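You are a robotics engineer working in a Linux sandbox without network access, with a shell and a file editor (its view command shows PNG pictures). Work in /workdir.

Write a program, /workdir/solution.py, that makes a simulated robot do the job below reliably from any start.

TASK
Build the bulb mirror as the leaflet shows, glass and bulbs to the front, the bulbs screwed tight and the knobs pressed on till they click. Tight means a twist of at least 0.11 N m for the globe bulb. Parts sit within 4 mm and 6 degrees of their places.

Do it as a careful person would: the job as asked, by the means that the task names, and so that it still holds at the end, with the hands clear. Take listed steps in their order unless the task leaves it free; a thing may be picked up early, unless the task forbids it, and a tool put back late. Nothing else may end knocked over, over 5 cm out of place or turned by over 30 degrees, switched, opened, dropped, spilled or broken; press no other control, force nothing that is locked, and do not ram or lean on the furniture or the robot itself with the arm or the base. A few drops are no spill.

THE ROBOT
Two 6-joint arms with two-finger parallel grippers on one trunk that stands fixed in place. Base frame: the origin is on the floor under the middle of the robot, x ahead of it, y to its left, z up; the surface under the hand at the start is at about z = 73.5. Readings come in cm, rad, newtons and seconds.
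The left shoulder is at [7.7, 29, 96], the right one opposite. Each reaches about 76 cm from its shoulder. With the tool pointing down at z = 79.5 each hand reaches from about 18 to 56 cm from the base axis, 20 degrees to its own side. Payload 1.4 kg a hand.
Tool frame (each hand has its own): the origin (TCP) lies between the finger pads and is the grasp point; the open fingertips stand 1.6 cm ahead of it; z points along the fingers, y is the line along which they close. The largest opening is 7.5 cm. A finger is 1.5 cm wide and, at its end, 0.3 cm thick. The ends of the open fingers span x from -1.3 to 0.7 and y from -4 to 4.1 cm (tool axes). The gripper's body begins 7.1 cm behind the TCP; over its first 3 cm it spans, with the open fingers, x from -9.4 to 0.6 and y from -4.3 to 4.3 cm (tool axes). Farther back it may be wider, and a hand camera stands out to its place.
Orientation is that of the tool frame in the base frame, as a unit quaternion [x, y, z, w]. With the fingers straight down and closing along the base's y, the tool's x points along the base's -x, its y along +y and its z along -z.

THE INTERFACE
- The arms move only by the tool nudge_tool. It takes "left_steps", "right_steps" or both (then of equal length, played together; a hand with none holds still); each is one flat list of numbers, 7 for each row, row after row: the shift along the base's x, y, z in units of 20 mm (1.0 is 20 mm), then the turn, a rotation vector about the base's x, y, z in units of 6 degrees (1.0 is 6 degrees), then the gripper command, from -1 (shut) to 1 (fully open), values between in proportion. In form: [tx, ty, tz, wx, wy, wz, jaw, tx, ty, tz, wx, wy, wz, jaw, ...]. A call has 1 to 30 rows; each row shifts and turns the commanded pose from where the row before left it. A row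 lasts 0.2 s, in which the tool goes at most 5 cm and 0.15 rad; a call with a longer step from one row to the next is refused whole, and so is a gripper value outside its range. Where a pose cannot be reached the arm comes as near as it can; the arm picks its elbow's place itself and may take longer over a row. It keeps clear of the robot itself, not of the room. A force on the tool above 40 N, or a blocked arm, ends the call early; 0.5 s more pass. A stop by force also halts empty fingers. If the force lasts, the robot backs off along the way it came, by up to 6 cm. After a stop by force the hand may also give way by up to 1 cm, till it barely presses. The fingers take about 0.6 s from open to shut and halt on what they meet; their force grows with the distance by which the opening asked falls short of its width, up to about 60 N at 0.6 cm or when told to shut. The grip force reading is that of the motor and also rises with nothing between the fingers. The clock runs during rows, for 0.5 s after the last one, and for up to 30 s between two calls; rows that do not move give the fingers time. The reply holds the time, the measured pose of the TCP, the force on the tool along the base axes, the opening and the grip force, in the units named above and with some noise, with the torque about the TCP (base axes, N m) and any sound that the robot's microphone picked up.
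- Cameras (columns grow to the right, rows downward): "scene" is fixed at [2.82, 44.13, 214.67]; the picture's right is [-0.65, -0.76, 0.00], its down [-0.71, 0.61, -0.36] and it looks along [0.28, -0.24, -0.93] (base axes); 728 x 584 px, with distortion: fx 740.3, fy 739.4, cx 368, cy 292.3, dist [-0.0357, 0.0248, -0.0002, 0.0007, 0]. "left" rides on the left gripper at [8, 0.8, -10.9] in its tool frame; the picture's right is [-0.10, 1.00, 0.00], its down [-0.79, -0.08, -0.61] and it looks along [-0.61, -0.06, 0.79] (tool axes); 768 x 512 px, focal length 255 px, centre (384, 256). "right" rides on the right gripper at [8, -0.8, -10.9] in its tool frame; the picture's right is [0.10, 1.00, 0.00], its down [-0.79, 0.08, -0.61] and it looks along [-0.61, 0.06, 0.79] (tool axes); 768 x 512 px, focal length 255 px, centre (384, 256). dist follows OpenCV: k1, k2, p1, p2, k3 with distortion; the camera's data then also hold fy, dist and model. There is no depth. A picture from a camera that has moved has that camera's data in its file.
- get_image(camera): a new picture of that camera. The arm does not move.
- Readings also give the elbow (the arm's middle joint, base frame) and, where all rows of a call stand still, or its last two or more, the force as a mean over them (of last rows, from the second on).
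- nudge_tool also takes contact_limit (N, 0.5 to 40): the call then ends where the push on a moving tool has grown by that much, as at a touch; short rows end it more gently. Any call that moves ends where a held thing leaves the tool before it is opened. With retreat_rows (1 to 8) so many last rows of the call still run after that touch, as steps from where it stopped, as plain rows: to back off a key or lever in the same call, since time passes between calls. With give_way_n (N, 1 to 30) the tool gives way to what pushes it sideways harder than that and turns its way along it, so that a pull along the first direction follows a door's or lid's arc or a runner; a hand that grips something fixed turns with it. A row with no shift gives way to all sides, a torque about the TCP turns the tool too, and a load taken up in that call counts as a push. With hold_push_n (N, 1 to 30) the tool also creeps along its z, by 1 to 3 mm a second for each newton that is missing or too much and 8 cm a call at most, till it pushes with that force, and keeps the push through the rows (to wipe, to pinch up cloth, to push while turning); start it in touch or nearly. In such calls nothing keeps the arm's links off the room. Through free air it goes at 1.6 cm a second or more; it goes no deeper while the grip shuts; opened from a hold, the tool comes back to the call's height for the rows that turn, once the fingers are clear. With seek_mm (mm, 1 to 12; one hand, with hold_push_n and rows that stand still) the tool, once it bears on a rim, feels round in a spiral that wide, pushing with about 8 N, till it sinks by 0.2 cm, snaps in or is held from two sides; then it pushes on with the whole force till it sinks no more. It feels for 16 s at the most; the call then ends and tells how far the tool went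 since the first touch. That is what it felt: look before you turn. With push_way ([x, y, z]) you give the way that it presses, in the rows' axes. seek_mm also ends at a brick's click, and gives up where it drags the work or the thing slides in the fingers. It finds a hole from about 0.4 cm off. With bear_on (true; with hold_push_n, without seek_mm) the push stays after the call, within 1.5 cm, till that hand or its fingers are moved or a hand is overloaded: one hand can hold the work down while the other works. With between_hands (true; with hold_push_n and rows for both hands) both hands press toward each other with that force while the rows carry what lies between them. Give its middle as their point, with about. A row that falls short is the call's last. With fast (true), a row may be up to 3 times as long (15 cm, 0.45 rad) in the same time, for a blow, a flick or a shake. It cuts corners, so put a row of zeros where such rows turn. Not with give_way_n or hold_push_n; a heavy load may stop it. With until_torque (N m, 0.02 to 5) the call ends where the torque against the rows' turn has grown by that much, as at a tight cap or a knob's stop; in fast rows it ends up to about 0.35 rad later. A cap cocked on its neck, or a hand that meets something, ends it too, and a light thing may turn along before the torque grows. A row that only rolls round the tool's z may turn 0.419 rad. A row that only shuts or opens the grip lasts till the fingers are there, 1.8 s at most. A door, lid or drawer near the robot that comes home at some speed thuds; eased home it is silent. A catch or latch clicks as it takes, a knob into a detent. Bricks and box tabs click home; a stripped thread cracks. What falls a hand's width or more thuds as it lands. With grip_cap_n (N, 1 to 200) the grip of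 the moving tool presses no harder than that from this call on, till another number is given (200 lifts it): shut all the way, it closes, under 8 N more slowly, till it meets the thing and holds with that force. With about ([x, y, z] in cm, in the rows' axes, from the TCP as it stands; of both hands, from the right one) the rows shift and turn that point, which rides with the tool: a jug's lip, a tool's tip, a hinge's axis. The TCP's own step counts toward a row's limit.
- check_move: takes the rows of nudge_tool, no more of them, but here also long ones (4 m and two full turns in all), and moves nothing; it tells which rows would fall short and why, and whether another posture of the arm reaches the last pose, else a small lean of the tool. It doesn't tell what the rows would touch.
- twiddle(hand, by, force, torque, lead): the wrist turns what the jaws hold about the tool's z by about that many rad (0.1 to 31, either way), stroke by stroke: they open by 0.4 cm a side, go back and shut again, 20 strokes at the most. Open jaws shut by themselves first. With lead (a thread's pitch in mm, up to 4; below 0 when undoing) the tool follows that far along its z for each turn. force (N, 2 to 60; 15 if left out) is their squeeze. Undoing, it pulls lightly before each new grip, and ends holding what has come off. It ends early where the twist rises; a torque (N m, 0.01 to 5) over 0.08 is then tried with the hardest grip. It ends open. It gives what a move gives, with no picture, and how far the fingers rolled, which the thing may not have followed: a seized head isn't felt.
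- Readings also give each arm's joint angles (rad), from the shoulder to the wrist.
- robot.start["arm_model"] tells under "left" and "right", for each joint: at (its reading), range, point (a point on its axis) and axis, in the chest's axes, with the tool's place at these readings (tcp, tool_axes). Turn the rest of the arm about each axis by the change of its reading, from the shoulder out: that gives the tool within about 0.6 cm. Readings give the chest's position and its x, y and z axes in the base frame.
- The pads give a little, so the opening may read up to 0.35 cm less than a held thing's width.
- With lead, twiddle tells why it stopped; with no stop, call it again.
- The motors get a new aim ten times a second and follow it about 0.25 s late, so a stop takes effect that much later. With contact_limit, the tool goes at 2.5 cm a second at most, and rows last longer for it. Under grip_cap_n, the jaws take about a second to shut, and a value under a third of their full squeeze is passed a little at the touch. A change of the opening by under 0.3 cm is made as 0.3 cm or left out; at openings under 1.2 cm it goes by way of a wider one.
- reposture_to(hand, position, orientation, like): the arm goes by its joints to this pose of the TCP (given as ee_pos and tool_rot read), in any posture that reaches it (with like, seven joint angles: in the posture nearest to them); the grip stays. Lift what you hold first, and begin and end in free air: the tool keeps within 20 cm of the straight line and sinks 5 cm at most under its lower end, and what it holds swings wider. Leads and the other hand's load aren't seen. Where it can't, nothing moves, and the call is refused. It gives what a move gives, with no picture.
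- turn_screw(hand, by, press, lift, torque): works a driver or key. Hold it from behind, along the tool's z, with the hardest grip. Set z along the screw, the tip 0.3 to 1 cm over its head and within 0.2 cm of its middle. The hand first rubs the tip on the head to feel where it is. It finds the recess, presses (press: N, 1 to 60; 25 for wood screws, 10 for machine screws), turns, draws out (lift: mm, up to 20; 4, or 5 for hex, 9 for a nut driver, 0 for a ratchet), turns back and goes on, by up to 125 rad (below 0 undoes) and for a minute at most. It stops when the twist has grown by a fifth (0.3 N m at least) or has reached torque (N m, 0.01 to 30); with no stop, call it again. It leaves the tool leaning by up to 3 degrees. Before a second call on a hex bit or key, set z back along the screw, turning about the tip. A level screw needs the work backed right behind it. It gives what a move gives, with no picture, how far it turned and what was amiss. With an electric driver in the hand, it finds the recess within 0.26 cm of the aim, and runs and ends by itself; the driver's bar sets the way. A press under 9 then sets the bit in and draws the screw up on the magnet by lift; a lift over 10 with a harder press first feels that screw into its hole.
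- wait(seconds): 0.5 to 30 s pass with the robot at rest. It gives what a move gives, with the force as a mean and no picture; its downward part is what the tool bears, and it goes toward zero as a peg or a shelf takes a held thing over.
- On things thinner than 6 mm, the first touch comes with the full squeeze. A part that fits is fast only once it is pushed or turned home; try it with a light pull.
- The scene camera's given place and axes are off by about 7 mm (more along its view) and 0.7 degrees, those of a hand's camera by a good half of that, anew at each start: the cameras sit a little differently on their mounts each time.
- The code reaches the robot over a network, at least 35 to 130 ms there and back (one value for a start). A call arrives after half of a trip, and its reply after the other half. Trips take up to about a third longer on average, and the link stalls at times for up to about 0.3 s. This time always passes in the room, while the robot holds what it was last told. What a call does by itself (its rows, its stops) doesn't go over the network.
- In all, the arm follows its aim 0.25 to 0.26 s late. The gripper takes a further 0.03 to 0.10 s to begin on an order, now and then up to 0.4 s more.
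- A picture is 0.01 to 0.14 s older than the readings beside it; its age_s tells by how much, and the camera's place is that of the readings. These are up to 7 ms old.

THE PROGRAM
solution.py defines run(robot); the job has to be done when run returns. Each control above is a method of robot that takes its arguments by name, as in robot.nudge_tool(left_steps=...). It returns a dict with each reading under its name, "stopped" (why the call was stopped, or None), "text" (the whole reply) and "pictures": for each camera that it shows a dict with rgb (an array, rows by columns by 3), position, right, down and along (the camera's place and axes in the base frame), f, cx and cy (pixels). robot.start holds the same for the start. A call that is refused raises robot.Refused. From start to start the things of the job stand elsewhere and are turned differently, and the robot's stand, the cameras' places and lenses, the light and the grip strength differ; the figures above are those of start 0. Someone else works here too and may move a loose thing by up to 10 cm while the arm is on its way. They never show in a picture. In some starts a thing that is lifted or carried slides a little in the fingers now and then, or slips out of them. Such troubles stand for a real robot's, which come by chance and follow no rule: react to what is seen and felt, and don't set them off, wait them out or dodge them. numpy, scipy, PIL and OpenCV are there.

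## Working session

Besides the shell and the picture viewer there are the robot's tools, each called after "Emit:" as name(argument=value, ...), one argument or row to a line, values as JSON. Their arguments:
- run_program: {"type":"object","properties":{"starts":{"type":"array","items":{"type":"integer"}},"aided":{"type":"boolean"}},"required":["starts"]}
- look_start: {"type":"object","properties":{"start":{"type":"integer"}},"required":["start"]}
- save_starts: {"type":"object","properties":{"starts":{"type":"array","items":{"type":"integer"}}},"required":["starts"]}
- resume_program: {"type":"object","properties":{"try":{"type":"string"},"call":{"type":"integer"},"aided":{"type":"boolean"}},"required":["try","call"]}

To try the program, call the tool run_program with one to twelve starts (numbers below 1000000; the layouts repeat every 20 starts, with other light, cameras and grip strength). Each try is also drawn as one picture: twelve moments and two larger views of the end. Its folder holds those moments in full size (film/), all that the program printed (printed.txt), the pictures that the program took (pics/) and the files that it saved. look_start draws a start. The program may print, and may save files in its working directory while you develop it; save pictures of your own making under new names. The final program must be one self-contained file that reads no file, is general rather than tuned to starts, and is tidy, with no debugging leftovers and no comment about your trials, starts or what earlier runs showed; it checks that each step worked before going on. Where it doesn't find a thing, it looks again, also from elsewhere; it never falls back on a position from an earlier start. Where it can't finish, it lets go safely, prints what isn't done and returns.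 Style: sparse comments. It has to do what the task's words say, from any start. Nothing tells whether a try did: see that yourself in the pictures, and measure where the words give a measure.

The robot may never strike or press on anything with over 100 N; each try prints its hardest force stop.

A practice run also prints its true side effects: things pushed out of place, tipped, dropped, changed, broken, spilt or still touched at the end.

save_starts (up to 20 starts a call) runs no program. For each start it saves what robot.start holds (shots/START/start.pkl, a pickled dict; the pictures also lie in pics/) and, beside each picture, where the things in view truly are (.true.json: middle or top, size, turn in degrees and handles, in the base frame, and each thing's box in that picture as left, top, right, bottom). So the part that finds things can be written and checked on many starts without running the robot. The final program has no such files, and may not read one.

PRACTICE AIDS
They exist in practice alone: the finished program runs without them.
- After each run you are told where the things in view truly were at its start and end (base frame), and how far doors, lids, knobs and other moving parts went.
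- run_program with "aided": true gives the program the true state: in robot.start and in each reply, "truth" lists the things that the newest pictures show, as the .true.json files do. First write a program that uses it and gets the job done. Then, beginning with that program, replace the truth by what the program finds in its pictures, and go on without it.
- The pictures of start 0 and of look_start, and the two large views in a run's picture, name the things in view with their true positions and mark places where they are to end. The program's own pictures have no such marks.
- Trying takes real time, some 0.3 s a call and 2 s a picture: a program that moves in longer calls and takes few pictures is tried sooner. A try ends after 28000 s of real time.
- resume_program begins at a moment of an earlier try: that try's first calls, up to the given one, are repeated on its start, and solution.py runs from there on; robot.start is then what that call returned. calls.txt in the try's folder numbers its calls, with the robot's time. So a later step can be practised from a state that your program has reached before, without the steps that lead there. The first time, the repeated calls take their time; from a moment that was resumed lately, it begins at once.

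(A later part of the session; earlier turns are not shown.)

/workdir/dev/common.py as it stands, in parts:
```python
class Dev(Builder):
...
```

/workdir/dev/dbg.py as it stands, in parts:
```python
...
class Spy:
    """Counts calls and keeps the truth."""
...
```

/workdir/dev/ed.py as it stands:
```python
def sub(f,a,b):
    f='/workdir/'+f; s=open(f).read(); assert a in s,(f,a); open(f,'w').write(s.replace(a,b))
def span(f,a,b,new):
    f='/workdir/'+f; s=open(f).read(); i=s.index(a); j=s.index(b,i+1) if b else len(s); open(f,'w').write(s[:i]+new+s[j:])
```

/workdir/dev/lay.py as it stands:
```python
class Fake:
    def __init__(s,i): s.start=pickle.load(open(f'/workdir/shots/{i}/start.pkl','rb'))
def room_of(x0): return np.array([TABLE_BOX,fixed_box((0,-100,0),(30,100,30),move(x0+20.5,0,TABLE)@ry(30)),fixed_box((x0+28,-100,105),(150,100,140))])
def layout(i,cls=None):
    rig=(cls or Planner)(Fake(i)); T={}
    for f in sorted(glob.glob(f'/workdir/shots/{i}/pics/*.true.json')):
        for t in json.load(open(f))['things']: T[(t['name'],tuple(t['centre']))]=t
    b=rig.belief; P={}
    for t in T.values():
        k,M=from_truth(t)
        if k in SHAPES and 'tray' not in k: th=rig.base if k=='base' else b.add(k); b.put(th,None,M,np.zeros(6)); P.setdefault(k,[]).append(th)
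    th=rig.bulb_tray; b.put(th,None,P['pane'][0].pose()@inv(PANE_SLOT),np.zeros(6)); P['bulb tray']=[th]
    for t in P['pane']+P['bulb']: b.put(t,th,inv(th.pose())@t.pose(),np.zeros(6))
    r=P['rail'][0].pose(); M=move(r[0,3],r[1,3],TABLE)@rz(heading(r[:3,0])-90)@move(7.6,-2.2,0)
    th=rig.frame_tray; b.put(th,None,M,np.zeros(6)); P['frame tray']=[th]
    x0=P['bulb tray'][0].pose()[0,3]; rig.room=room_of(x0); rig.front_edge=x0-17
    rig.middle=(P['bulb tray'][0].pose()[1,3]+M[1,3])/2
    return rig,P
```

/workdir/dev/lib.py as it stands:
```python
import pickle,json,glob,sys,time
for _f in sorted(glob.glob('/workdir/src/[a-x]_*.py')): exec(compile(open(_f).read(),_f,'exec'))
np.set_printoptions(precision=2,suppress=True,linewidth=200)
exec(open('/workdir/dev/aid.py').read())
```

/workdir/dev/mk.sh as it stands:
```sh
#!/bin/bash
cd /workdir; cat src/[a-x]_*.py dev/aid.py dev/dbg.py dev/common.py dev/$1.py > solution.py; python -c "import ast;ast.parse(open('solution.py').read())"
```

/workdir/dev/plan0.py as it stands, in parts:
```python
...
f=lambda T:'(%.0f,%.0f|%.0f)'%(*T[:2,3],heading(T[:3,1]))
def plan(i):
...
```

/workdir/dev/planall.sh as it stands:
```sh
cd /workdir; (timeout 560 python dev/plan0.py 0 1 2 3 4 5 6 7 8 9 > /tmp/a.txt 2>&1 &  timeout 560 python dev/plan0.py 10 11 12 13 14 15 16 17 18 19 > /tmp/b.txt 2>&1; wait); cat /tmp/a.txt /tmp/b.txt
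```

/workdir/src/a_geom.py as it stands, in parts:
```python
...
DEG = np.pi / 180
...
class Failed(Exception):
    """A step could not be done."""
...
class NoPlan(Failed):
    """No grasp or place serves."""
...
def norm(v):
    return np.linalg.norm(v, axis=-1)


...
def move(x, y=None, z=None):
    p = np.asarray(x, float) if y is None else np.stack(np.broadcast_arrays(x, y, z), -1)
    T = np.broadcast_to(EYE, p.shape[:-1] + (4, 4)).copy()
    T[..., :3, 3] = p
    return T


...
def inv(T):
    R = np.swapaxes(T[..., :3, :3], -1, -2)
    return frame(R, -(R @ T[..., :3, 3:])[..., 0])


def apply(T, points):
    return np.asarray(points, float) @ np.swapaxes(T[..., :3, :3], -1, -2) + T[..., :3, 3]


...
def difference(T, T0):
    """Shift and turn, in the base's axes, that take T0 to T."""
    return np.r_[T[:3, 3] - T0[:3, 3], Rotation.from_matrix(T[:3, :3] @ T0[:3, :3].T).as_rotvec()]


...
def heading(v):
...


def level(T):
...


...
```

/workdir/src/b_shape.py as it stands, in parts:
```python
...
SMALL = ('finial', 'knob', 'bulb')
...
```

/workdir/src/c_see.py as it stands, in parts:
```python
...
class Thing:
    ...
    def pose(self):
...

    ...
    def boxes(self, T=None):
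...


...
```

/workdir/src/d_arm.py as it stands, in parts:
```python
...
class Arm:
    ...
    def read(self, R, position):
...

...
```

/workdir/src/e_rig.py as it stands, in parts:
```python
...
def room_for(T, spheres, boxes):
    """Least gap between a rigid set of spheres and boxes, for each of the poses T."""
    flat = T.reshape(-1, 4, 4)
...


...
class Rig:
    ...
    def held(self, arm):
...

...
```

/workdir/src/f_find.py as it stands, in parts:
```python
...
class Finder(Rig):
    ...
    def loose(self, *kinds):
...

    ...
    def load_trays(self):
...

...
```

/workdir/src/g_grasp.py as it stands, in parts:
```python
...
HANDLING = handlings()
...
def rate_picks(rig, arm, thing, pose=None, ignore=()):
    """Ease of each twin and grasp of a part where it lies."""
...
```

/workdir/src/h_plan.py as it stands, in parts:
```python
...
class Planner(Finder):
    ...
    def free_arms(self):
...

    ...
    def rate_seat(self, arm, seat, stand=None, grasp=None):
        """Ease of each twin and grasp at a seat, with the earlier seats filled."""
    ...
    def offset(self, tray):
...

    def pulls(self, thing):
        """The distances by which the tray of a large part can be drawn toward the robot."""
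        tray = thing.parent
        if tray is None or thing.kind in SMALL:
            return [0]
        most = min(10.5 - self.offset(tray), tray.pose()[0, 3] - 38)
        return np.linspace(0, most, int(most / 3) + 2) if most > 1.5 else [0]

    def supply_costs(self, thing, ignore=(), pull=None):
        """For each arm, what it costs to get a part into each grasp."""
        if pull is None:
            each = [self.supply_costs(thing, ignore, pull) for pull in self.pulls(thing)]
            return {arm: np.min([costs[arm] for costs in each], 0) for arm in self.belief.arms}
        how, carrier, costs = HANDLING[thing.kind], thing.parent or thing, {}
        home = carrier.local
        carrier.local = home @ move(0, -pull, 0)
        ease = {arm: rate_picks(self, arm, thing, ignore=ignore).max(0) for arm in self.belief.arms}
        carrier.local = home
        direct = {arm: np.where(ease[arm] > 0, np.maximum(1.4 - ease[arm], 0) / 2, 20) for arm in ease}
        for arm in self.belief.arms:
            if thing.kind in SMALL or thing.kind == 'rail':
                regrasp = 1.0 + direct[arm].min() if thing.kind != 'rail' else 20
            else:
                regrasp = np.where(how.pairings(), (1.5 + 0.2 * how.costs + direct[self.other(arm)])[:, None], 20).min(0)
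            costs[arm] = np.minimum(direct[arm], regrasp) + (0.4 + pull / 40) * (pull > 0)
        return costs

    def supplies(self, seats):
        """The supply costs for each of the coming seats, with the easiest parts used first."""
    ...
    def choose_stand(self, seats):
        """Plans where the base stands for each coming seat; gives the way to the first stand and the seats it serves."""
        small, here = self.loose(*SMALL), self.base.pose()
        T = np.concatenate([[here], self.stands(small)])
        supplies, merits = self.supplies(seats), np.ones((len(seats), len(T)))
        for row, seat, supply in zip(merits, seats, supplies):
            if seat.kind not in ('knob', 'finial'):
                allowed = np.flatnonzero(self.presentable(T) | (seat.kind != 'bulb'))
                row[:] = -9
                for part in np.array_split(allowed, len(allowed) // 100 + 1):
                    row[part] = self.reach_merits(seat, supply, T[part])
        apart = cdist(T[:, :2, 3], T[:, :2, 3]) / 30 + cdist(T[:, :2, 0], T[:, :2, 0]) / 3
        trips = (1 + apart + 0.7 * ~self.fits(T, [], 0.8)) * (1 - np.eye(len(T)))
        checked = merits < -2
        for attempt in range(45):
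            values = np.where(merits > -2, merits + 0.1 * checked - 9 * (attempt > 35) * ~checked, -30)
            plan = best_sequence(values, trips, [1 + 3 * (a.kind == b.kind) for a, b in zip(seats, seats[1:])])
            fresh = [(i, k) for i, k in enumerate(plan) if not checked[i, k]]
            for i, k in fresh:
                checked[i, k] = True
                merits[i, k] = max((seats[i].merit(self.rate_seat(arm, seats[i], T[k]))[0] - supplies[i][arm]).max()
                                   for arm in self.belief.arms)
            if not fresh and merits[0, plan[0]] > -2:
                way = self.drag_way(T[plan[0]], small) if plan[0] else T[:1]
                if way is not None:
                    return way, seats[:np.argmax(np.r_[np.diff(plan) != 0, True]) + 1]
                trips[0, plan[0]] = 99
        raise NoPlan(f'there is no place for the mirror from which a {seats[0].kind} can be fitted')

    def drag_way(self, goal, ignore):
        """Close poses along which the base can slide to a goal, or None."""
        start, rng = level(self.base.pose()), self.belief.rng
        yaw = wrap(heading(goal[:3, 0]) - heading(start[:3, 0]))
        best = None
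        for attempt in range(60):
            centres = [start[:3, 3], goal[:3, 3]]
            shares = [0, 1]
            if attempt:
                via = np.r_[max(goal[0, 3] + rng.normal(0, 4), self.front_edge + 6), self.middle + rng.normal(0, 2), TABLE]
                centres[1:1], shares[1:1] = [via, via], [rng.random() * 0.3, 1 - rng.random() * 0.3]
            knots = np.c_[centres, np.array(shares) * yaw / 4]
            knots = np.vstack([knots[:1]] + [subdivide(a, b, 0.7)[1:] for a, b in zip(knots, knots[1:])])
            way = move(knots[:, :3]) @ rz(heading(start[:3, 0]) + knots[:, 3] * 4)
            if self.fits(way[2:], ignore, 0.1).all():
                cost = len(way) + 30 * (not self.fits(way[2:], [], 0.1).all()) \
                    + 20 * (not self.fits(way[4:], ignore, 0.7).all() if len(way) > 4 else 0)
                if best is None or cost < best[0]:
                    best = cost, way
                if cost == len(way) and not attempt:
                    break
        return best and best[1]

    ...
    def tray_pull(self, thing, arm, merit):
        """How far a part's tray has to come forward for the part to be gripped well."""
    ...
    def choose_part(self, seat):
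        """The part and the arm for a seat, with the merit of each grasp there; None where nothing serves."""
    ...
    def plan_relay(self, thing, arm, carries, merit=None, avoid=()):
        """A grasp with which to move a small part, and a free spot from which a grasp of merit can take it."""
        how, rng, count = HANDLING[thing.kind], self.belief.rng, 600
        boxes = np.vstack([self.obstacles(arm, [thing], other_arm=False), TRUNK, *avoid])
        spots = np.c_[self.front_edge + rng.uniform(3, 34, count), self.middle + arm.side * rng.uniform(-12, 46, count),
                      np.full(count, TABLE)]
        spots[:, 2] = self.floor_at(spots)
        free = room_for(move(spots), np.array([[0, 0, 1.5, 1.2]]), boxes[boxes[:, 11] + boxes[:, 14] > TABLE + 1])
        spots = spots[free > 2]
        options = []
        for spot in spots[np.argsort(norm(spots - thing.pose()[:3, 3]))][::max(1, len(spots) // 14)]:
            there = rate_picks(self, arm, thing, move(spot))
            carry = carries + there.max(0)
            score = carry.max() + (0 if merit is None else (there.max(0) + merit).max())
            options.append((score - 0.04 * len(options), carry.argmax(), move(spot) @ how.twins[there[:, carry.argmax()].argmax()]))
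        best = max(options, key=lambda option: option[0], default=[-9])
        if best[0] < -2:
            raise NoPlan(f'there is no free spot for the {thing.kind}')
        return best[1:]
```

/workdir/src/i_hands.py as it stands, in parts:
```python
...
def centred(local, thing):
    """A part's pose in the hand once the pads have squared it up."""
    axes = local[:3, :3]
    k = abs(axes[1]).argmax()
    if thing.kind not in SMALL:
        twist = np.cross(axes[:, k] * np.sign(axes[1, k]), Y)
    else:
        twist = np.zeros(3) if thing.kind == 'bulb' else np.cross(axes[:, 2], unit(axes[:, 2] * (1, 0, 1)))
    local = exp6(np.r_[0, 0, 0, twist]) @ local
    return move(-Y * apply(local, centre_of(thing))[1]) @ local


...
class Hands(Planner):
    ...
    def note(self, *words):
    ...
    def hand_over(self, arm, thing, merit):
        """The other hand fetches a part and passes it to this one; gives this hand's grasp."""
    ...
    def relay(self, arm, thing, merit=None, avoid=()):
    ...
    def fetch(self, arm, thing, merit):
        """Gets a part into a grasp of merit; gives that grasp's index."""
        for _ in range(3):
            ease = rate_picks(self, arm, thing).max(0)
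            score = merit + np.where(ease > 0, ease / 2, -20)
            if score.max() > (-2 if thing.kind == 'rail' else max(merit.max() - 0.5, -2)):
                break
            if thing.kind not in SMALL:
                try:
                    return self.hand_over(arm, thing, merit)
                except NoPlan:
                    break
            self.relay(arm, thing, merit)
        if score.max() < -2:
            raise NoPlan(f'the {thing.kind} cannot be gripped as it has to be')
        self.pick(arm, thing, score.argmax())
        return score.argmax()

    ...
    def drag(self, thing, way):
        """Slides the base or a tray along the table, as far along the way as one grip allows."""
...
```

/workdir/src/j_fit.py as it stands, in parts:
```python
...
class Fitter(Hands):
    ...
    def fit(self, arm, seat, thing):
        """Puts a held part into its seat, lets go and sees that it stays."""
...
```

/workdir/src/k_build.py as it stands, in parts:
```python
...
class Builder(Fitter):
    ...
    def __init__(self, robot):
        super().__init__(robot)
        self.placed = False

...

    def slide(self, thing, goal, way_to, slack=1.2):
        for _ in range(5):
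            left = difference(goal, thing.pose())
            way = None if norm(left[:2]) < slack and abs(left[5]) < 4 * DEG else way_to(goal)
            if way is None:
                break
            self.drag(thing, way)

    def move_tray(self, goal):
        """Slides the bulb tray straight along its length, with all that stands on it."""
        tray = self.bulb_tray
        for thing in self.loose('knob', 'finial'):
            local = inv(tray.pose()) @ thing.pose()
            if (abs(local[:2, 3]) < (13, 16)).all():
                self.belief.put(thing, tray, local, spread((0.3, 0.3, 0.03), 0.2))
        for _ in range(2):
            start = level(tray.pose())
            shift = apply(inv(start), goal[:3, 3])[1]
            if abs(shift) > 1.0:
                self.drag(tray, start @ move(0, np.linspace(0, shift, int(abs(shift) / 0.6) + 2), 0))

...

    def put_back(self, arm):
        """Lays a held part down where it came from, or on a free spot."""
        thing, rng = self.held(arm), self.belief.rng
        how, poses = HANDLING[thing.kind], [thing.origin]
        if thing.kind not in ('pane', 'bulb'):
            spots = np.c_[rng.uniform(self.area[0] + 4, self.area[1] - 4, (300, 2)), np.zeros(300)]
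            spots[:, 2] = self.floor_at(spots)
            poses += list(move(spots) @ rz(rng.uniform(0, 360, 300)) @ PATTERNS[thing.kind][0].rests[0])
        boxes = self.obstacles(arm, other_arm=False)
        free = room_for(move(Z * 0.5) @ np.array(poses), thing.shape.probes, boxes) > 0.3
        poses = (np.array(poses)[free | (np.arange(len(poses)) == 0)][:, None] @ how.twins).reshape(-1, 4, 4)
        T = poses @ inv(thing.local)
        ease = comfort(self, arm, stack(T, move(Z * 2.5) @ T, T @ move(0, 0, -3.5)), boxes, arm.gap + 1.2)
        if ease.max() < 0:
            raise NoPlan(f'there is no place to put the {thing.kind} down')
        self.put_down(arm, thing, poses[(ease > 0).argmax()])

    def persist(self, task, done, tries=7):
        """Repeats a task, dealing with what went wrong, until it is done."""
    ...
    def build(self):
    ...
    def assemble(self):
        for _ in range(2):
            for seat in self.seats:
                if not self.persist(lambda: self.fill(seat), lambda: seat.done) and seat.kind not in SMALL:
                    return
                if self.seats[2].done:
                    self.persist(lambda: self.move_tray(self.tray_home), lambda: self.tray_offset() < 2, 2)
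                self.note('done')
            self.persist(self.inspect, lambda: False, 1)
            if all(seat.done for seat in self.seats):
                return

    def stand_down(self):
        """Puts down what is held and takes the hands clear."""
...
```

```bash
cd /workdir; sed -i 's/(1.5 + 0.2 \* how.costs + direct/(2.5 + 0.2 * how.costs + direct/; s/trips = (1 + apart/trips = (1.4 + apart/' src/h_plan.py; cat > dev/t.py <<'E'
__name__='x'; exec(open('/workdir/dev/plan0.py').read())
plan(3)
for t in s.belief.things:
    if t.known: print(t.kind,t.pose()[:3,3],heading(t.pose()[:3,0]).round(),t.parent and t.parent.kind)
r=P['rail'][0]; print({a.name:c.round(1) for a,c in s.supply_costs(r).items()})
E
python dev/t.py; bash dev/planall.sh | sed 's/po[LR]1.7([^)]*)/po/g; s/ bu[LR]1.9//g; s/ fi[LR]1.[0-9]//g'
```

```text
3 12s (34,1|-32) STAND(41,5|30)! dr24/24 poL1.7(1.7,1.5) poL1.7(1.2,1.4) FAIL there is no place for the mirror from which a pane can be fitted
bulb tray [ 36.  -30.9  73.5] -91.0 None
base [41.    4.89 73.5 ] -60.0 None
frame tray [35.04 36.68 73.5 ] -92.0 None
post [48.16 -3.1  74.27] -60.0 base
post [37.66 15.08 74.27] -60.0 base
rail [37.5  44.2  75.35] -2.0 frame tray
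finial [28.5 19.5 73.5] 168.0 None
finial [40.7 19.4 73.5] 154.0 None
pane [ 47.5 -31.1  74.2] -91.0 bulb tray
bulb [ 30.7  -23.3   78.48] -0.0 bulb tray
bulb [ 30.6  -30.7   78.48] -0.0 bulb tray
bulb [ 30.4  -38.1   78.48] -0.0 bulb tray
bulb [ 38.2  -23.4   78.48] -0.0 bulb tray
bulb [ 38.1  -30.8   78.48] -0.0 bulb tray
bulb [ 37.9  -38.2   78.48] -0.0 bulb tray
knob [ 23.5 -28.2  73.9] 92.0 bulb tray
knob [ 23.7 -32.6  73.9] 80.0 bulb tray
{'left': array([ 0., 20.,  0.,  0.,  0.,  0.,  0.,  0.,  0.,  0.,  0.,  0.,  0.,  0., 20.,  0., 20., 20.,  0.,  0.,  0.,  0.,  0.,  0.,  0.,  0.,  0.,  0.,  0.,  0., 20.,  0.,  0., 20.,  0.,  0.,  0.,  0.,
        0.,  0.,  0.,  0.,  0.,  0.,  0.,  0., 20., 20.]), 'right': array([20., 20., 20., 20., 20., 20., 20., 20., 20., 20., 20., 20., 20., 20., 20., 20., 20., 20., 20., 20., 20., 20., 20., 20., 20., 20., 20., 20., 20., 20., 20., 20., 20., 20., 20., 20., 20., 20.,
       20., 20., 20., 20., 20., 20., 20., 20., 20., 20.])}
0 12s (46,19|-81) STAND(46,19|-81) PULL5l12 po po STAND(35,12|-50) dl17/17 PULL3r12 paR1.0(1.0,1.5) backr12 STAND(53,14|20) dl52/52 raL1.5(1.3,1.8) backl12 knL1.0 knL1.0 buR0.8 buR0.5
1 7s (35,12|114) STAND(44,11|20) dl36/36 po po paL1.0+hand raL1.3(1.3,1.8) knL1.0 knL1.0+relay STAND(48,11|0) dl9/9 buR0.6 buR0.9 buL1.5
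2 5s (42,6|82) STAND(43,4|-50) dl49/49 po po PULL2r12 paR1.1(1.1,1.0) backr12 STAND(49,10|20) dl27/27 raL1.5(1.5,1.8) knL1.0 knR1.0 buR0.9 buR0.9 buR1.5
3 10s (34,1|-32) STAND(41,5|30)! dr24/24 po po FAIL there is no place for the mirror from which a pane can be fitted
4 7s (35,15|-94) STAND(41,4|-40) dl21/21 po po paR1.3(1.3,1.2) STAND(47,6|0) dl16/16 raL1.3(1.3,1.8) knL1.0 knL1.0+relay buR0.8 buR0.8 buR1.6 buR1.3
5 6s (38,-2|-4) STAND(41,-5|-40) dr14/14 po po paR1.3(1.2,0.9) STAND(49,-1|0) dl16/16 raL1.5(1.5,1.8) knL1.0 knR1.0+relay buR1.1 buR0.8 buR1.2
6 6s (53,-3|-79) STAND(39,-10|-60) dr21/21 PULL5l12 po po PULL10r12 paR1.3(0.9,1.0) backr12 STAND(59,-4|10) dl48/48 raL1.5(1.5,1.8) backl12 knR1.0 knR1.0 buR1.1 buR0.7 buR1.5
7 6s (52,9|-94) STAND(42,8|-60) dl16/16 PULL10l12 po po PULL8r12 paR0.8(0.8,1.4) backr12 STAND(52,14|30) dl39/39 raL1.5(1.5,1.8) backl12 knL1.0 knL1.0 buR1.1 buR0.7
8 8s (50,1|-3) STAND(50,1|-3) PULL5l12 po PULL3l12 po STAND(39,-4|-60) dl33/33 PULL10r12 paR1.3(0.8,1.3) backr12 raL1.0(0.7,1.8) backl12 STAND(61,2|10) dl48/48 knL1.0 knR1.0 buR1.1 buR1.1
9 8s (46,12|14) STAND(46,12|14) po PULL8l12 po STAND(38,9|-50) dl29/29 PULL4r12 paR1.2(1.2,1.4) backr12 STAND(52,15|30) dl37/37 raL1.5(1.5,1.8) backl12 knL1.0 knL1.0 buR1.1 buR0.7
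10 8s (36,-3|-114) STAND(38,-2|-60) dr21/21 po po paR1.3(1.2,1.7) STAND(46,2|-10) dl19/19 raL1.3(1.3,1.8) knL1.0 knL1.0+relay buR0.2 buR0.8 buR1.3
11 6s (35,8|-134) STAND(40,6|-40) dl35/35 po po paR1.2(1.2,1.8) STAND(48,8|0) dl16/16 raL1.3(1.3,1.8) knL1.0 knL1.0+relay buR0.7 buR0.9 buR1.5
12 6s (42,5|-116) STAND(43,4|-50) dl25/25 po po PULL2r12 paR1.1(1.1,1.0) backr12 STAND(49,10|20) dl27/27 raL1.5(1.5,1.8) knL1.0 knL1.0+relay buR0.9 buR0.9 buR1.5
13 16s (42,-4|120) STAND(41,-7|-60) dl58/66 dr9/9 po po PULL2r12 paR1.3(0.8,1.2) backr12 STAND(49,1|0) dl23/23 raL1.5(1.5,1.8) knL1.0 knR1.0+relay buR1.1 buR0.8 buR1.3
14 12s (36,-4|3) STAND(36,-4|3) po poL1.6(1.6,1.4) STAND(34,-1|-20) dl10/10 paR1.3(1.2,1.0) raL0.9(0.9,1.8) STAND(48,-1|0) dl22/22 knL1.0 knR1.0+relay buR1.1 buR0.8 buR1.1
15 5s (45,4|142) STAND(42,-3|-60) dl55/58 dr4/4 po po PULL7r12 paR1.3(1.2,1.1) backr12 STAND(54,5|20) dl30/30 raL1.5(1.5,1.8) knR1.0 knR1.0 buR1.1 buR1.1 buR1.5
16 7s (35,2|-19) STAND(40,-2|-40) dr9/9 po po paR1.3(1.2,1.4) STAND(48,0|0) dl16/16 raL1.5(1.5,1.8) knL1.0 knR1.0+relay buR1.1 buR0.8 buR1.2
17 6s (36,-1|68) STAND(40,-0|-40) dl41/41 po po paR1.3(1.1,1.5) STAND(48,2|0) dl16/16 raL1.5(1.5,1.8) knL1.0 knR1.0+relay buR0.9 buR0.8 buR1.3
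18 7s (56,18|-14) STAND(53,17|-60) dl18/18 PULL10l12 po po STAND(39,11|-60) dl22/22 PULL10r12 paR0.5(0.5,1.8) backr12 STAND(51,17|30) dl42/42 raL1.5(1.5,1.4) backl12 knL1.0 knL1.0 buR0.9 buR0.7
19 8s (35,12|72) STAND(40,9|-40) dl42/42 po po paR0.6(0.6,1.8) STAND(48,9|0) dl25/25 raL1.2(1.2,1.8) knL1.0+relay knL1.0+relay buR0.6 buR0.9 buL1.6
```

```bash
cd /workdir; cat > dev/t.py <<'E'
__name__='x'; exec(open('/workdir/dev/plan0.py').read())
bs=best_sequence
def best_sequence(v,t,o):
    p=bs(v,t,o); T=sys._getframe(1).f_locals['T']; print(' '.join(f(T[k])+'%.1f'%v[i,k] if i==0 or k!=p[i-1] else '%.1f'%v[i,k] for i,k in enumerate(p))) if len(v)==12 and sys._getframe(1).f_locals['attempt']%5==0 else 0; return p
plan(3)
E
python dev/t.py
```

```text
(37,-1|-30)1.2 (49,3|0)1.8 1.0 1.0 1.0 1.0 0.9 0.8 1.9 1.3 1.9 1.9
(37,-1|-20)0.9 1.2 1.0 1.0 1.0 1.0 (49,1|0)1.2 0.9 2.0 1.3 2.0 2.0
(37,-1|-20)1.2 (49,7|0)1.6 1.0 1.0 1.0 1.0 0.7 0.8 1.9 1.5 1.9 1.9
(35,-1|-10)0.6 1.3 1.0 1.0 1.0 1.0 (47,-1|-10)0.9 0.9 2.0 1.4 2.0 2.0
(35,1|-20)1.3 (47,3|-10)1.5 1.0 1.0 1.0 1.0 0.7 0.7 1.9 1.3 1.9 1.9
(33,1|-20)1.2 0.8 1.0 1.0 1.0 1.0 (49,1|0)1.2 0.9 2.0 1.3 2.0 2.0
(35,1|-20)1.3 (47,7|-10)1.4 1.0 1.0 1.0 1.0 0.6 0.8 1.9 1.3 1.9 1.9
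(41,5|30)-1.4 1.1 1.0 1.0 1.0 1.0 (49,3|0)1.0 0.9 2.0 1.4 2.0 2.0
(39,-1|-20)0.9 1.2 1.7 (39,-1|-10)-8.0 (47,-1|-10)1.1 0.1 0.9 0.9 2.0 1.4 2.0 2.0
3 12s (34,1|-32) STAND(41,5|30)! dr24/24 poL1.7(1.7,1.5) poL1.7(1.2,1.4) FAIL there is no place for the mirror from which a pane can be fitted
```

```bash
cd /workdir; cat > dev/t.py <<'E'
exec(open('/workdir/dev/ed.py').read())
span('src/h_plan.py',"        checked = merits < -2","    def drag_way(",
'''        checked = merits < -2
        for attempt in range(60):
            values = np.where(merits > -2, merits + (0.1 + attempt / 100) * checked, -30)
            plan = best_sequence(values, trips, [1 + 2 * (a.kind == b.kind) for a, b in zip(seats, seats[1:])])
            count = np.argmax(np.r_[np.diff(plan) != 0, True]) + 1
            fresh = [(i, k) for i, k in enumerate(plan[:count if attempt > 15 else None]) if not checked[i, k]]
            for i, k in fresh:
                merit = max((seats[i].merit(self.rate_seat(arm, seats[i], T[k]))[0] - supplies[i][arm]).max()
                            for arm in self.belief.arms)
                checked[i, k], merits[i, k] = True, min(merit + 1.5, 1) if seats[i].kind in ('knob', 'finial') else merit
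            if not fresh and merits[0, plan[0]] > -2:
                way = self.drag_way(T[plan[0]], small) if plan[0] else T[:1]
                if way is not None:
                    return way, seats[:count]
                trips[0, plan[0]] = 99
        raise NoPlan(f'there is no place for the mirror from which a {seats[0].kind} can be fitted')

''')
sub('src/h_plan.py',"(2.5 + 0.2 * how.costs","(2.3 + 0.2 * how.costs")
span('src/k_build.py',"    def move_tray(","    def put_back(",
'''    def move_tray(self, tray, goal):
        """Slides a tray straight along its length, with all that lies on it."""
        self.homes.setdefault(tray, tray.pose())
        for _ in range(2):
            start = level(tray.pose())
            shift = apply(inv(start), goal[:3, 3])[1]
            if abs(shift) > 1.0:
                self.load_trays()
                self.drag(tray, start @ move(0, np.linspace(0, shift, int(abs(shift) / 0.6) + 2), 0))

    def restore(self, tray):
        self.persist(lambda: self.move_tray(tray, self.homes[tray]), lambda: self.offset(tray) < 2.8, 3)

    def relocate(self, seat):
        """Moves the base to where the hands can work on it, clearing small parts out of its way."""
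        way, served = self.choose_stand([s for s in self.seats[self.seats.index(seat):] if not s.done])
        self.note('stand', way[-1][:2, 3], heading(way[-1][:3, 1]), len(served))
        swept = [self.base.boxes(T) for T in way]
        for thing in self.loose('knob', 'finial') * (len(way) > 1):
            if room_for(thing.pose(), thing.shape.probes, np.vstack(swept)) < 0.8:
                arm = max(self.free_arms(), key=lambda a: (rate_picks(self, a, thing) - HANDLING[thing.kind].costs).max())
                self.relay(arm, thing, avoid=swept)
        for slack in (0.3, 1.0, 1.2, 1.5, 2.0):
            left = difference(way[-1], self.base.pose())
            rest = self.drag_way(way[-1], []) if norm(left[:2]) > slack or abs(left[5]) > 3 * slack * DEG else None
            if rest is not None:
                self.drag(self.base, rest)
        self.served = served

    def fill(self, seat):
        """Does one step of the leaflet, from whatever state the last attempt has left."""
        for arm in self.belief.arms:
            if self.held(arm):
                try:
                    return self.fit(arm, seat, self.held(arm))
                except NoPlan:
                    self.put_back(arm)
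        if not self.loose(seat.kind):
            raise Failed(f'a {seat.kind} is missing')
        self.load_trays()
        choice = self.choose_part(seat) if seat in self.served else None
        for _ in range(2):
            if choice is None:
                self.relocate(seat)
                choice = self.choose_part(seat)
        if choice is None:
            raise NoPlan(f'no hand can fit the {seat.kind}')
        thing, arm, merit = choice
        self.note('seat', self.seats.index(seat), seat.kind, arm.name)
        if pull := self.tray_pull(thing, arm, merit):
            self.move_tray(thing.parent, thing.parent.pose() @ move(0, -pull, 0))
        self.fetch(arm, thing, merit)
        self.note('fetched')
        self.fit(arm, seat, thing)

''')
span('src/k_build.py',"    def slide(","    def move_tray(","")
sub('src/k_build.py',"self.placed = False","self.served = []")
sub('src/k_build.py',"""                if self.seats[2].done:
                    self.persist(lambda: self.move_tray(self.tray_home), lambda: self.tray_offset() < 2, 2)
""","""                if seat.kind in ('pane', 'rail'):
                    self.restore(self.bulb_tray if seat.kind == 'pane' else self.frame_tray)
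""")
sub('src/k_build.py',"""        self.persist(lambda: self.move_tray(self.tray_home), lambda: self.tray_offset() < 2, 2)
        for arm in self.free""","""        for tray in self.trays:
            self.restore(tray)
        for arm in self.free""")
sub('src/i_hands.py',"(-2 if thing.kind == 'rail' else max(merit.max() - 0.5, -2))","(max(merit.max() - 0.5, -2) if thing.kind in SMALL else -2)")
sub('src/h_plan.py',"most = min(10.5 - self.offset(tray), tray.pose()[0, 3] - 38)\n        return np.linspace(0, most, int(most / 3) + 2) if most > 1.5 else [0]",
"most = min(10.5 - self.offset(tray), tray.pose()[0, 3] - 38)\n        return np.linspace(0, most, int(most / 3.6) + 2) if most > 1.5 else [0]")
E
python dev/t.py;  bash dev/planall.sh | sed 's/po[LR]1.7([^)]*)/po/g; s/ bu[LR]1.9//g; s/ fi[LR]1.[0-9]//g; s/ kn[LR]1.0//g' | cut -c1-250
```

```text
0 7s (46,19|-81) STAND(49,16|30) dl34/41 dl8/8 PULL6l12 po po paL0.5+hand raL1.5(1.5,1.4) backl12 buL0.8 buR0.7
1 6s (35,12|114) STAND(44,11|20) dl36/36 po po paL1.0+hand raL1.3(1.3,1.8)+relay STAND(48,11|0) dl9/9 buR0.6 buR0.9 buL1.5
2 6s (42,6|82) STAND(43,4|-50) dl49/49 po po PULL2r12 paR1.1(1.1,1.0) backr12 STAND(49,10|20) dl27/27 raL1.5(1.5,1.8) buR0.9 buR0.9 buR1.5
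3 9s (34,1|-32) STAND(41,5|30)! dr24/24 po po STAND(35,1|-20) dl13/23 dl11/11 paR1.3(1.2,1.3) STAND(49,3|0) dl22/22 raL1.5(1.5,1.8)+relay buR0.9 buR0.8 buR1.3
4 6s (35,15|-94) STAND(41,4|-40) dl21/21 po po paR1.3(1.3,1.2) STAND(49,4|0) dl23/23 raL1.5(1.5,1.8)+relay buR0.8 buR0.8 buR1.3
5 6s (38,-2|-4) STAND(41,-5|-40) dr14/14 po po paR1.3(1.2,0.9) STAND(49,-1|0) dl16/16 raL1.5(1.5,1.8)+relay buR1.1 buR0.8 buR1.2
6 6s (53,-3|-79) STAND(39,-10|-60) dr21/21 PULL7l12 po po PULL10r12 paR1.3(0.9,1.0) backr12 STAND(59,-4|10) dl48/48 raL1.5(1.5,1.8) backl12 buR1.1 buR0.7 buR1.5
7 6s (52,9|-94) STAND(42,8|-60) dl16/16 PULL10l12 po po PULL10r12 paR0.8(0.8,1.8) backr12 STAND(52,14|30) dl39/39 raL1.5(1.5,1.8) backl12 buR1.1 buR0.7
8 6s (50,1|-3) STAND(50,1|-3) PULL7l12 po po STAND(39,-4|-60) dl33/33 PULL10r12 paR1.3(0.8,1.3) backr12 STAND(61,2|10) dl48/48 raL1.5(1.5,1.8) backl12 FAIL there is no free spot for the finial
9 8s (46,12|14) STAND(46,12|14) po PULL8l12 po STAND(38,9|-50) dl29/29 PULL7r12 paR1.2(1.2,1.8) backr12 STAND(52,15|30) dl37/37 raL1.5(1.5,1.8) backl12 buR1.1 buR0.7
10 9s (36,-3|-114) STAND(38,-2|-60) dr21/21 po po paR1.3(1.2,1.7) STAND(46,2|0) dl32/32 raL1.5(1.5,1.8) STAND(46,2|0)+relay buR0.7 buR0.7 buR1.5 buR1.1
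11 6s (35,8|-134) STAND(40,6|-40) dl35/35 po po paR1.2(1.2,1.8) STAND(48,8|0) dl16/16 raL1.3(1.3,1.8)+relay buR0.7 buR0.9 buR1.5
12 7s (42,5|-116) STAND(43,4|-50) dl25/25 po po PULL2r12 paR1.1(1.1,1.0) backr12 STAND(49,10|20) dl27/27 raL1.5(1.5,1.8)+relay buR0.9 buR0.9 buR1.5
13 7s (42,-4|120) STAND(37,-7|-50) dl58/63 dr6/6 poL1.4(1.4,1.4) po PULL2r12 paR1.3(0.9,1.4) backr12 STAND(53,-1|0) dl24/24 raL1.5(1.5,1.8)+relay buR1.1 buR0.8 buR1.3
14 7s (36,-4|3) STAND(36,-4|3) po poL1.6(1.6,1.4) STAND(34,-5|-30) dl13/13 paR1.3(1.2,1.0) STAND(46,-5|-10) dl19/19 raL1.5(1.5,1.8)+relay buR0.8 buR0.7 buR1.2
15 5s (45,4|142) STAND(42,-3|-60) dl55/58 dr4/4 po po PULL7r12 paR1.3(1.2,1.1) backr12 STAND(54,5|20) dl30/30 raL1.5(1.5,1.8) buR1.1 buR1.1 buR1.5
16 6s (35,2|-19) STAND(40,-2|-40) dr9/9 po po paR1.3(1.2,1.4) STAND(48,2|0) dl16/16 raL1.5(1.5,1.8)+relay buR0.9 buR0.8 buR1.2
17 6s (36,-1|68) STAND(40,-0|-40) dl41/41 po po paR1.3(1.1,1.5) STAND(48,2|0) dl16/16 raL1.5(1.5,1.8)+relay buR0.9 buR0.8 buR1.3
18 6s (56,18|-14) STAND(45,17|40) dl32/32 PULL10l12 po po PULL10r12 paL1.3+hand backr12 STAND(51,17|30) dr13/13 raL1.5(1.5,1.4) backl12 buR0.9 buR0.7
19 7s (35,12|72) STAND(40,9|-40) dl42/42 po po paR0.6(0.6,1.8) STAND(48,11|0) dl16/16 raL1.1(1.0,1.8)+relay+relay buR0.6 buR0.9 buR1.6
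```

```bash
cd /workdir; cat > dev/t.py <<'E'
exec(open('/workdir/dev/ed.py').read())
span('src/i_hands.py',"            if thing.kind not in SMALL:\n                try:","        if score.max() < -2:",
'''            if thing.kind not in SMALL:
                return self.hand_over(arm, thing, merit)
            try:
                self.relay(arm, thing, merit)
            except NoPlan:
                break
''')
sub('src/h_plan.py',"len(spots) // 14)]","len(spots) // 24)]")
sub('src/h_plan.py',"0.04 * len(options)","0.025 * len(options)")
E
python dev/t.py; cat > dev/xf.py <<'E'
LIMIT=3000
@guarded
def run(robot):
    s=Dev(Spy(robot)); s.build(); s.stand_down(); print('DONE',[x.kind for x in s.seats if not x.done],s.reply['time_s'],round(time.time()-s.robot.t0))
E
bash dev/mk.sh x9
```

```text
(no output)
```

Emit:
run_program(
  starts=[5,3,7],
)

```text
start 5: the program ran to its end; ended at 77 s after 48 calls; force stops 0; side effects: none; picture: runs/021_start5/film.png
truly, at the start (base frame, cm): mirror base middle [37.8, -1.6, 75.5], turned -94.0 degrees; mirror post middle [39.0, 27.7, 76.0], turned -90.0 degrees; mirror post middle [39.0, 20.0, 76.0], turned -90.0 degrees; mirror top rail middle [38.4, 35.6, 76.0], turned 0.0 degrees; gold finial middle [22.4, 33.5, 75.5], turned -46.0 degrees; gold finial middle [24.6, 17.8, 75.5], turned 25.0 degrees; mirror pane middle [47.6, -34.0, 82.1], turned -91.0 degrees; globe bulb middle [30.7, -26.2, 77.3], turned -91.0 degrees; globe bulb middle [30.6, -33.6, 77.3], turned -91.0 degrees; globe bulb middle [30.4, -41.0, 77.3], turned -91.0 degrees; globe bulb middle [38.2, -26.4, 77.3], turned -91.0 degrees; globe bulb middle [38.1, -33.8, 77.3], turned -91.0 degrees; globe bulb middle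 [37.9, -41.2, 77.3], turned -91.0 degrees; control knob middle [24.1, -29.5, 74.8], turned -91.0 degrees; control knob middle [24.1, -36.6, 74.8], turned -131.0 degrees; frame parts tray middle [36.2, 28.0, 74.3], turned -90.0 degrees
truly, at the end (base frame, cm): mirror base middle [37.8, -1.6, 75.5], turned -94.0 degrees; mirror post middle [39.0, 27.7, 76.0], turned -90.0 degrees; mirror post middle [39.0, 20.0, 76.0], turned -90.0 degrees; mirror top rail middle [38.4, 35.6, 76.0], turned 0.0 degrees; gold finial middle [22.4, 33.5, 75.5], turned -46.0 degrees; gold finial middle [24.6, 17.8, 75.5], turned 25.0 degrees; mirror pane middle [47.6, -34.0, 82.1], turned -91.0 degrees; globe bulb middle [30.7, -26.2, 77.3], turned -91.0 degrees; globe bulb middle [30.6, -33.6, 77.3], turned -91.0 degrees; globe bulb middle [30.4, -41.0, 77.3], turned -91.0 degrees; globe bulb middle [38.2, -26.4, 77.3], turned -91.0 degrees; globe bulb middle [38.1, -33.8, 77.3], turned -91.0 degrees; globe bulb middle [37.9, -41.2, 77.3], turned -91.0 degrees; control knob middle [24.1, -29.5, 74.8], turned -91.0 degrees; control knob middle [24.1, -36.6, 74.8], turned -131.0 degrees; bulb tray middle [36.1, -33.7, 74.8], turned -91.0 degrees
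  found bulb tray [ 36.37 -34.17  73.5 ] -93.0
  found base [39.53 -2.48 73.49] -96.0
  found frame tray [38.34 27.42 73.48] -91.0
  look 28 l bu0.47/2/2 ba0.84/5/1 fr0.84/1/1
  look 30 l ba0.88/2/1 fr0.84/1/1
  look 32 l ba0.84/1/1 fr0.80/2/1
  found rail [40.63 35.07 75.52] -1.0
  found post [29.64 27.27 75.43] -91.0
  found post [29.52 19.57 75.42] -91.0
  look 34 l bu0.63/1/2 bu0.66/0/1 po0.70/4/1 po0.86/1/1 ba0.83/2/0 fr0.84/1/1 bu0.51/1/0
  found finial [26.37 17.45 73.9 ] -0.0
  found finial [24.31 33.14 73.91] 0.0
  look 36 r pa0.49/1/3 bu0.64/2/1 bu0.63/0/0 bu0.85/1/0 bu0.85/0/1 bu0.83/1/0 bu0.71/0/0 ba0.73/3/1 bu0.41/1/0
  found knob [ 25.15 -36.84  73.89] 0.0
  look 38 r pa0.69/1/3 bu0.54/2/1 bu0.81/1/0 bu0.84/1/0 bu0.74/1/0 bu0.66/0/0 ba0.79/2/1 kn0.77/0/0 bu0.45/1/0
  look 40 r pa0.67/1/3 bu0.49/3/2 bu0.74/1/1 bu0.71/0/1 bu0.75/1/1 kn0.82/1/1 bu0.27/1/0
  look 42 r bu0.57/1/3 bu0.57/0/1 bu0.82/1/1 bu0.83/1/0 bu0.77/0/1 kn0.86/1/1 bu0.45/1/0
  look 44 r pa0.44/1/2 bu0.75/1/1 bu0.87/1/1 bu0.85/0/0 bu0.59/1/1 bu0.48/1/0 po0.66/3/1 po0.75/1/1 ba0.77/1/0 fr0.47/2/1 kn0.89/1/1 bu0.47/0/0
  found knob [ 25.2  -29.82  73.9 ] -0.0
  look 46 l pa0.82/1/3 bu0.60/1/0 bu0.65/1/0 bu0.63/1/0 bu0.62/1/0 bu0.69/0/0 bu0.81/1/0 ba0.79/2/2 kn0.67/0/0 bu0.49/1/0
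  look 48 r bu0.85/1/3 bu0.49/1/1 po0.58/1/2 po0.53/1/1 ba0.62/1/1 ra0.58/2/1 kn0.77/0/1 kn0.84/1/1 bu0.44/1/0
checkpoint surveyed 48 t 76.8
missing ['fingers']

start 3: the program ran to its end; ended at 121 s after 68 calls; force stops 0; side effects: none; picture: runs/021_start3/film.png
truly, at the start (base frame, cm): mirror base middle [34.5, 0.7, 75.5], turned -122.0 degrees; mirror post middle [34.8, 37.4, 76.0], turned 97.0 degrees; mirror post middle [37.6, 28.6, 76.0], turned -92.0 degrees; mirror top rail middle [37.5, 44.2, 76.0], turned -2.0 degrees; gold finial middle [28.5, 19.5, 75.1], turned 168.0 degrees; gold finial middle [40.7, 19.4, 75.1], turned 154.0 degrees; mirror pane middle [47.5, -31.1, 82.1], turned -91.0 degrees; globe bulb middle [30.7, -23.3, 77.3], turned -91.0 degrees; globe bulb middle [30.6, -30.7, 77.3], turned -91.0 degrees; globe bulb middle [30.4, -38.1, 77.3], turned -91.0 degrees; globe bulb middle [38.2, -23.4, 77.3], turned -91.0 degrees; globe bulb middle [38.1, -30.8, 77.3], turned -91.0 degrees; globe bulb middle [37.9, -38.2, 77.3], turned -91.0 degrees; control knob middle [23.5, -28.2, 74.8], turned 92.0 degrees; control knob middle [23.7, -32.6, 74.8], turned 80.0 degrees; bulb tray middle [36.1, -30.8, 74.8], turned -91.0 degrees
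truly, at the end (base frame, cm): mirror base middle [34.5, 0.7, 75.5], turned -122.0 degrees; mirror post middle [34.8, 37.4, 76.0], turned 97.0 degrees; mirror post middle [37.6, 28.6, 76.0], turned -92.0 degrees; mirror top rail middle [37.5, 44.2, 76.0], turned -2.0 degrees; gold finial middle [28.5, 19.5, 75.1], turned 168.0 degrees; gold finial middle [40.7, 19.4, 75.1], turned 154.0 degrees; mirror pane middle [47.5, -31.1, 82.1], turned -91.0 degrees; globe bulb middle [30.7, -23.3, 77.3], turned -91.0 degrees; globe bulb middle [30.6, -30.7, 77.3], turned -91.0 degrees; globe bulb middle [30.4, -38.1, 77.3], turned -91.0 degrees; globe bulb middle [38.2, -23.4, 77.3], turned -91.0 degrees; globe bulb middle [38.1, -30.8, 77.3], turned -91.0 degrees; globe bulb middle [37.9, -38.2, 77.3], turned -91.0 degrees; control knob middle [23.5, -28.2, 74.8], turned 92.0 degrees; control knob middle [23.7, -32.6, 74.8], turned 80.0 degrees; mirror leaflet middle [69.1, 2.1, 86.8], turned -79.0 degrees
24.41 25.71 75.53] -91.0
  look 18 l bu0.23/4/3 bu0.34/5/3 ba0.25/3/2 po0.66/2/1 fr0.81/1/1 ra0.76/2/0 po0.82/1/0
  found finial [26.99 15.98 73.5 ] -0.0
  look 20 l ba0.30/4/2 po0.73/2/1 fr0.73/1/1 ra0.77/4/1 po0.84/1/0
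  look 22 l po0.77/5/3 ba0.09/3/1 fi0.72/1/1 fr0.54/2/1
  look 24 l fr0.91/2/2 ra0.71/3/1 po0.69/4/0
  look 26 l po0.79/4/3 ba0.07/4/3 fr0.73/1/1 po0.67/2/1
  look 28 l pa0.61/0/3 po0.79/2/2 ba0.04/0/1 fr0.63/1/1 ra0.78/4/1 po0.80/2/0
  look 30 l po0.69/2/1 fr0.64/1/1 ra0.72/4/0 po0.85/1/0
  look 32 l pa0.25/4/3 bu0.54/5/2 bu0.26/0/1 bu0.32/1/1 bu0.60/2/1 bu0.68/2/0 bu0.70/2/0 po0.85/4/2 fi0.76/1/1 ba0.04/0/1 fr0.67/1/1 bu0.23/1/0
  look 34 l ba0.31/1/2 fr0.89/1/1 ra0.77/5/0 po0.59/1/0
  look 36 l po0.57/1/1 fr0.72/2/1 ra0.81/2/0 po0.81/1/0
  look 38 l pa0.46/1/1 bu0.16/1/1 bu0.19/1/1 bu0.25/2/1 bu0.35/0/1 bu0.23/0/1 fi0.60/2/2 ba0.10/1/2 bu0.29/3/1
  look 40 r bu0.59/0/4 bu0.77/1/1 bu0.57/2/1 bu0.84/2/1 po0.45/6/2 fi0.18/2/2 ba0.89/1/1 fr0.21/0/1 ra0.42/3/1 po0.37/3/0 bu0.57/2/1
  look 42 r pa0.70/2/5 bu0.74/2/1 bu0.61/1/1 bu0.67/1/1 bu0.64/1/1 bu0.85/1/0 bu0.65/1/1 bu0.53/1/1
  look 44 r pa0.71/2/2 bu0.59/1/1 bu0.74/1/1 bu0.63/1/0 bu0.70/1/1 bu0.85/1/0 bu0.55/1/0
  look 46 r bu0.81/2/3 bu0.83/1/1 bu0.73/1/1 bu0.52/0/0 bu0.62/3/1 po0.39/1/1 fi0.23/1/1 ba0.81/1/1 fr0.22/0/0 po0.52/1/0 bu0.48/1/0
  look 48 r pa0.64/2/1 bu0.83/3/1 bu0.59/1/0 bu0.78/2/0 bu0.67/1/0 bu0.88/0/0 bu0.65/1/0 ba0.87/1/1 bu0.57/1/0
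  found knob [ 22.34 -31.35  73.91] -0.0
  look 50 r pa0.69/1/2 bu0.67/1/1 bu0.78/1/1 bu0.49/1/0
  look 52 r bu0.55/1/2 bu0.78/1/1 bu0.68/1/1 po0.34/1/1 fi0.06/0/1 ba0.78/1/1 fr0.25/0/0 ra0.43/0/0 po0.47/2/0 bu0.41/1/0
  look 54 r pa0.66/0/2 bu0.55/2/1 bu0.81/1/1 bu0.87/1/0 bu0.61/1/0 bu0.68/1/0 po0.47/2/1 fi0.13/0/1 ba0.82/4/0 fr0.24/0/0 ra0.41/3/0 po0.42/1/0 bu0.50/1/0
  look 56 r bu0.85/1/3
  look 58 r pa0.50/0/3 bu0.66/1/1 bu0.68/1/1 bu0.79/0/1 bu0.75/1/0 bu0.62/1/0 kn0.90/0/1
  look 60 r pa0.75/1/3 bu0.76/2/1 bu0.76/0/0 bu0.84/1/0 bu0.64/1/0 bu0.81/1/0 bu0.77/1/0 bu0.43/2/0 kn0.78/1/0
  look 62 r pa0.61/1/1 bu0.75/2/1 bu0.84/1/0 bu0.75/1/0 bu0.80/1/0 ba0.91/1/1 bu0.49/1/0 kn0.91/0/0
  look 64 l pa0.19/1/2 bu0.61/2/1 bu0.59/2/1 bu0.63/1/0 bu0.62/1/0 bu0.23/1/0 fi0.37/0/1 ba0.07/2/1 fr0.75/1/1 bu0.24/3/0
  look 66 l pa0.47/1/2 bu0.19/0/1 bu0.19/0/1 bu0.18/0/1 bu0.28/0/1 bu0.37/1/1 ba0.13/2/1 bu0.22/3/1
  look 68 r po0.53/2/1 ba0.35/3/1 fr0.26/0/1 ra0.57/2/0 po0.60/1/0
checkpoint surveyed 68 t 120.5
missing ['fingers', 'finial', 'knob']

start 7: the program ran to its end; ended at 46 s after 26 calls; force stops 0; side effects: none; picture: runs/021_start7/film.png
truly, at the start (base frame, cm): mirror base middle [51.6, 9.4, 75.5], turned 176.0 degrees; mirror post middle [53.8, 45.6, 76.0], turned -88.0 degrees; mirror post middle [54.1, 37.9, 76.0], turned -88.0 degrees; mirror top rail middle [52.9, 53.4, 76.0], turned 2.0 degrees; gold finial middle [37.9, 49.4, 75.5], turned -88.0 degrees; gold finial middle [53.7, 29.1, 75.1], turned -156.0 degrees; mirror pane middle [62.1, -18.5, 82.1], turned -92.0 degrees; globe bulb middle [45.4, -10.5, 77.3], turned -92.0 degrees; globe bulb middle [45.1, -17.9, 77.3], turned -92.0 degrees; globe bulb middle [44.9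, -25.3, 77.3], turned -92.0 degrees; globe bulb middle [52.9, -10.8, 77.3], turned -92.0 degrees; globe bulb middle [52.6, -18.2, 77.3], turned -92.0 degrees; globe bulb middle [52.4, -25.5, 77.3], turned -92.0 degrees; control knob middle [38.8, -13.7, 74.8], turned -92.0 degrees; control knob middle [38.5, -21.7, 74.8], turned -92.0 degrees; frame parts tray middle [51.0, 45.8, 74.3], turned -88.0 degrees
truly, at the end (base frame, cm): mirror base middle [51.6, 9.4, 75.5], turned 176.0 degrees; mirror post middle [53.8, 45.6, 76.0], turned -88.0 degrees; mirror post middle [54.1, 37.9, 76.0], turned -88.0 degrees; mirror top rail middle [52.9, 53.4, 76.0], turned 2.0 degrees; gold finial middle [37.9, 49.4, 75.5], turned -88.0 degrees; gold finial middle [53.7, 29.1, 75.1], turned -156.0 degrees; mirror pane middle [62.1, -18.5, 82.1], turned -92.0 degrees; globe bulb middle [45.4, -10.5, 77.3], turned -92.0 degrees; globe bulb middle [44.9, -25.3, 77.3], turned -92.0 degrees; globe bulb middle [52.9, -10.8, 77.3], turned -92.0 degrees; globe bulb middle [52.6, -18.2, 77.3], turned -92.0 degrees; globe bulb middle [52.4, -25.5, 77.3], turned -92.0 degrees; control knob middle [38.5, -21.7, 74.8], turned -92.0 degrees; bulb tray middle [50.6, -18.1, 74.8], turned -92.0 degrees; mirror leaflet middle [81.8, 3.0, 86.8], turned -100.0 degrees; frame parts tray middle [51.0, 45.8, 74.3], turned -88.0 degrees
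  found frame tray [51.31 44.28 73.5 ] -91.0
  found bulb tray [ 49.96 -17.67  73.5 ] -92.0
  found base [51.3 10.9 73.5] 177.0
  look 12 l ba0.85/2/3 fr0.85/1/2
  look 14 l ba0.77/1/2 fr0.66/2/1
  found rail [52.85 53.01 75.45] 2.0
  found post [42.32 36.98 75.42] -88.0
  found post [42.12 44.78 75.43] -88.0
  look 16 l po0.69/1/2 po0.72/0/1 fr0.72/2/1 ba0.74/1/1 ra0.77/1/1
  look 18 l po0.63/2/2 po0.77/0/1 fr0.79/1/1 ra0.64/1/1
  found finial [37.81 48.96 73.9 ] -0.0
  look 20 l fr0.88/0/2 ba0.80/3/1 bu0.63/1/0
  found finial [53.59 28.45 73.5 ] -0.0
  look 22 r pa0.79/0/2 bu0.91/1/2 bu0.87/1/1 bu0.89/0/1 bu0.76/1/0 bu0.76/1/0 po0.85/1/2 fi0.63/0/1 ba0.87/2/1 bu0.73/1/0
  found knob [ 38.09 -14.01  73.9 ] -0.0
  found knob [ 37.71 -22.    73.9 ] 0.0
  look 24 l pa0.69/1/3 po0.71/1/2 po0.78/0/0 fi0.68/1/1 fr0.42/1/1 ra0.84/1/0 ba0.64/2/1 bu0.32/1/0
  look 26 r pa0.86/1/5 bu0.80/2/3 po0.84/2/1 po0.83/1/0 fr0.83/1/0 ba0.84/2/0 bu0.35/1/1
checkpoint surveyed 26 t 45.6
missing ['fingers']
```

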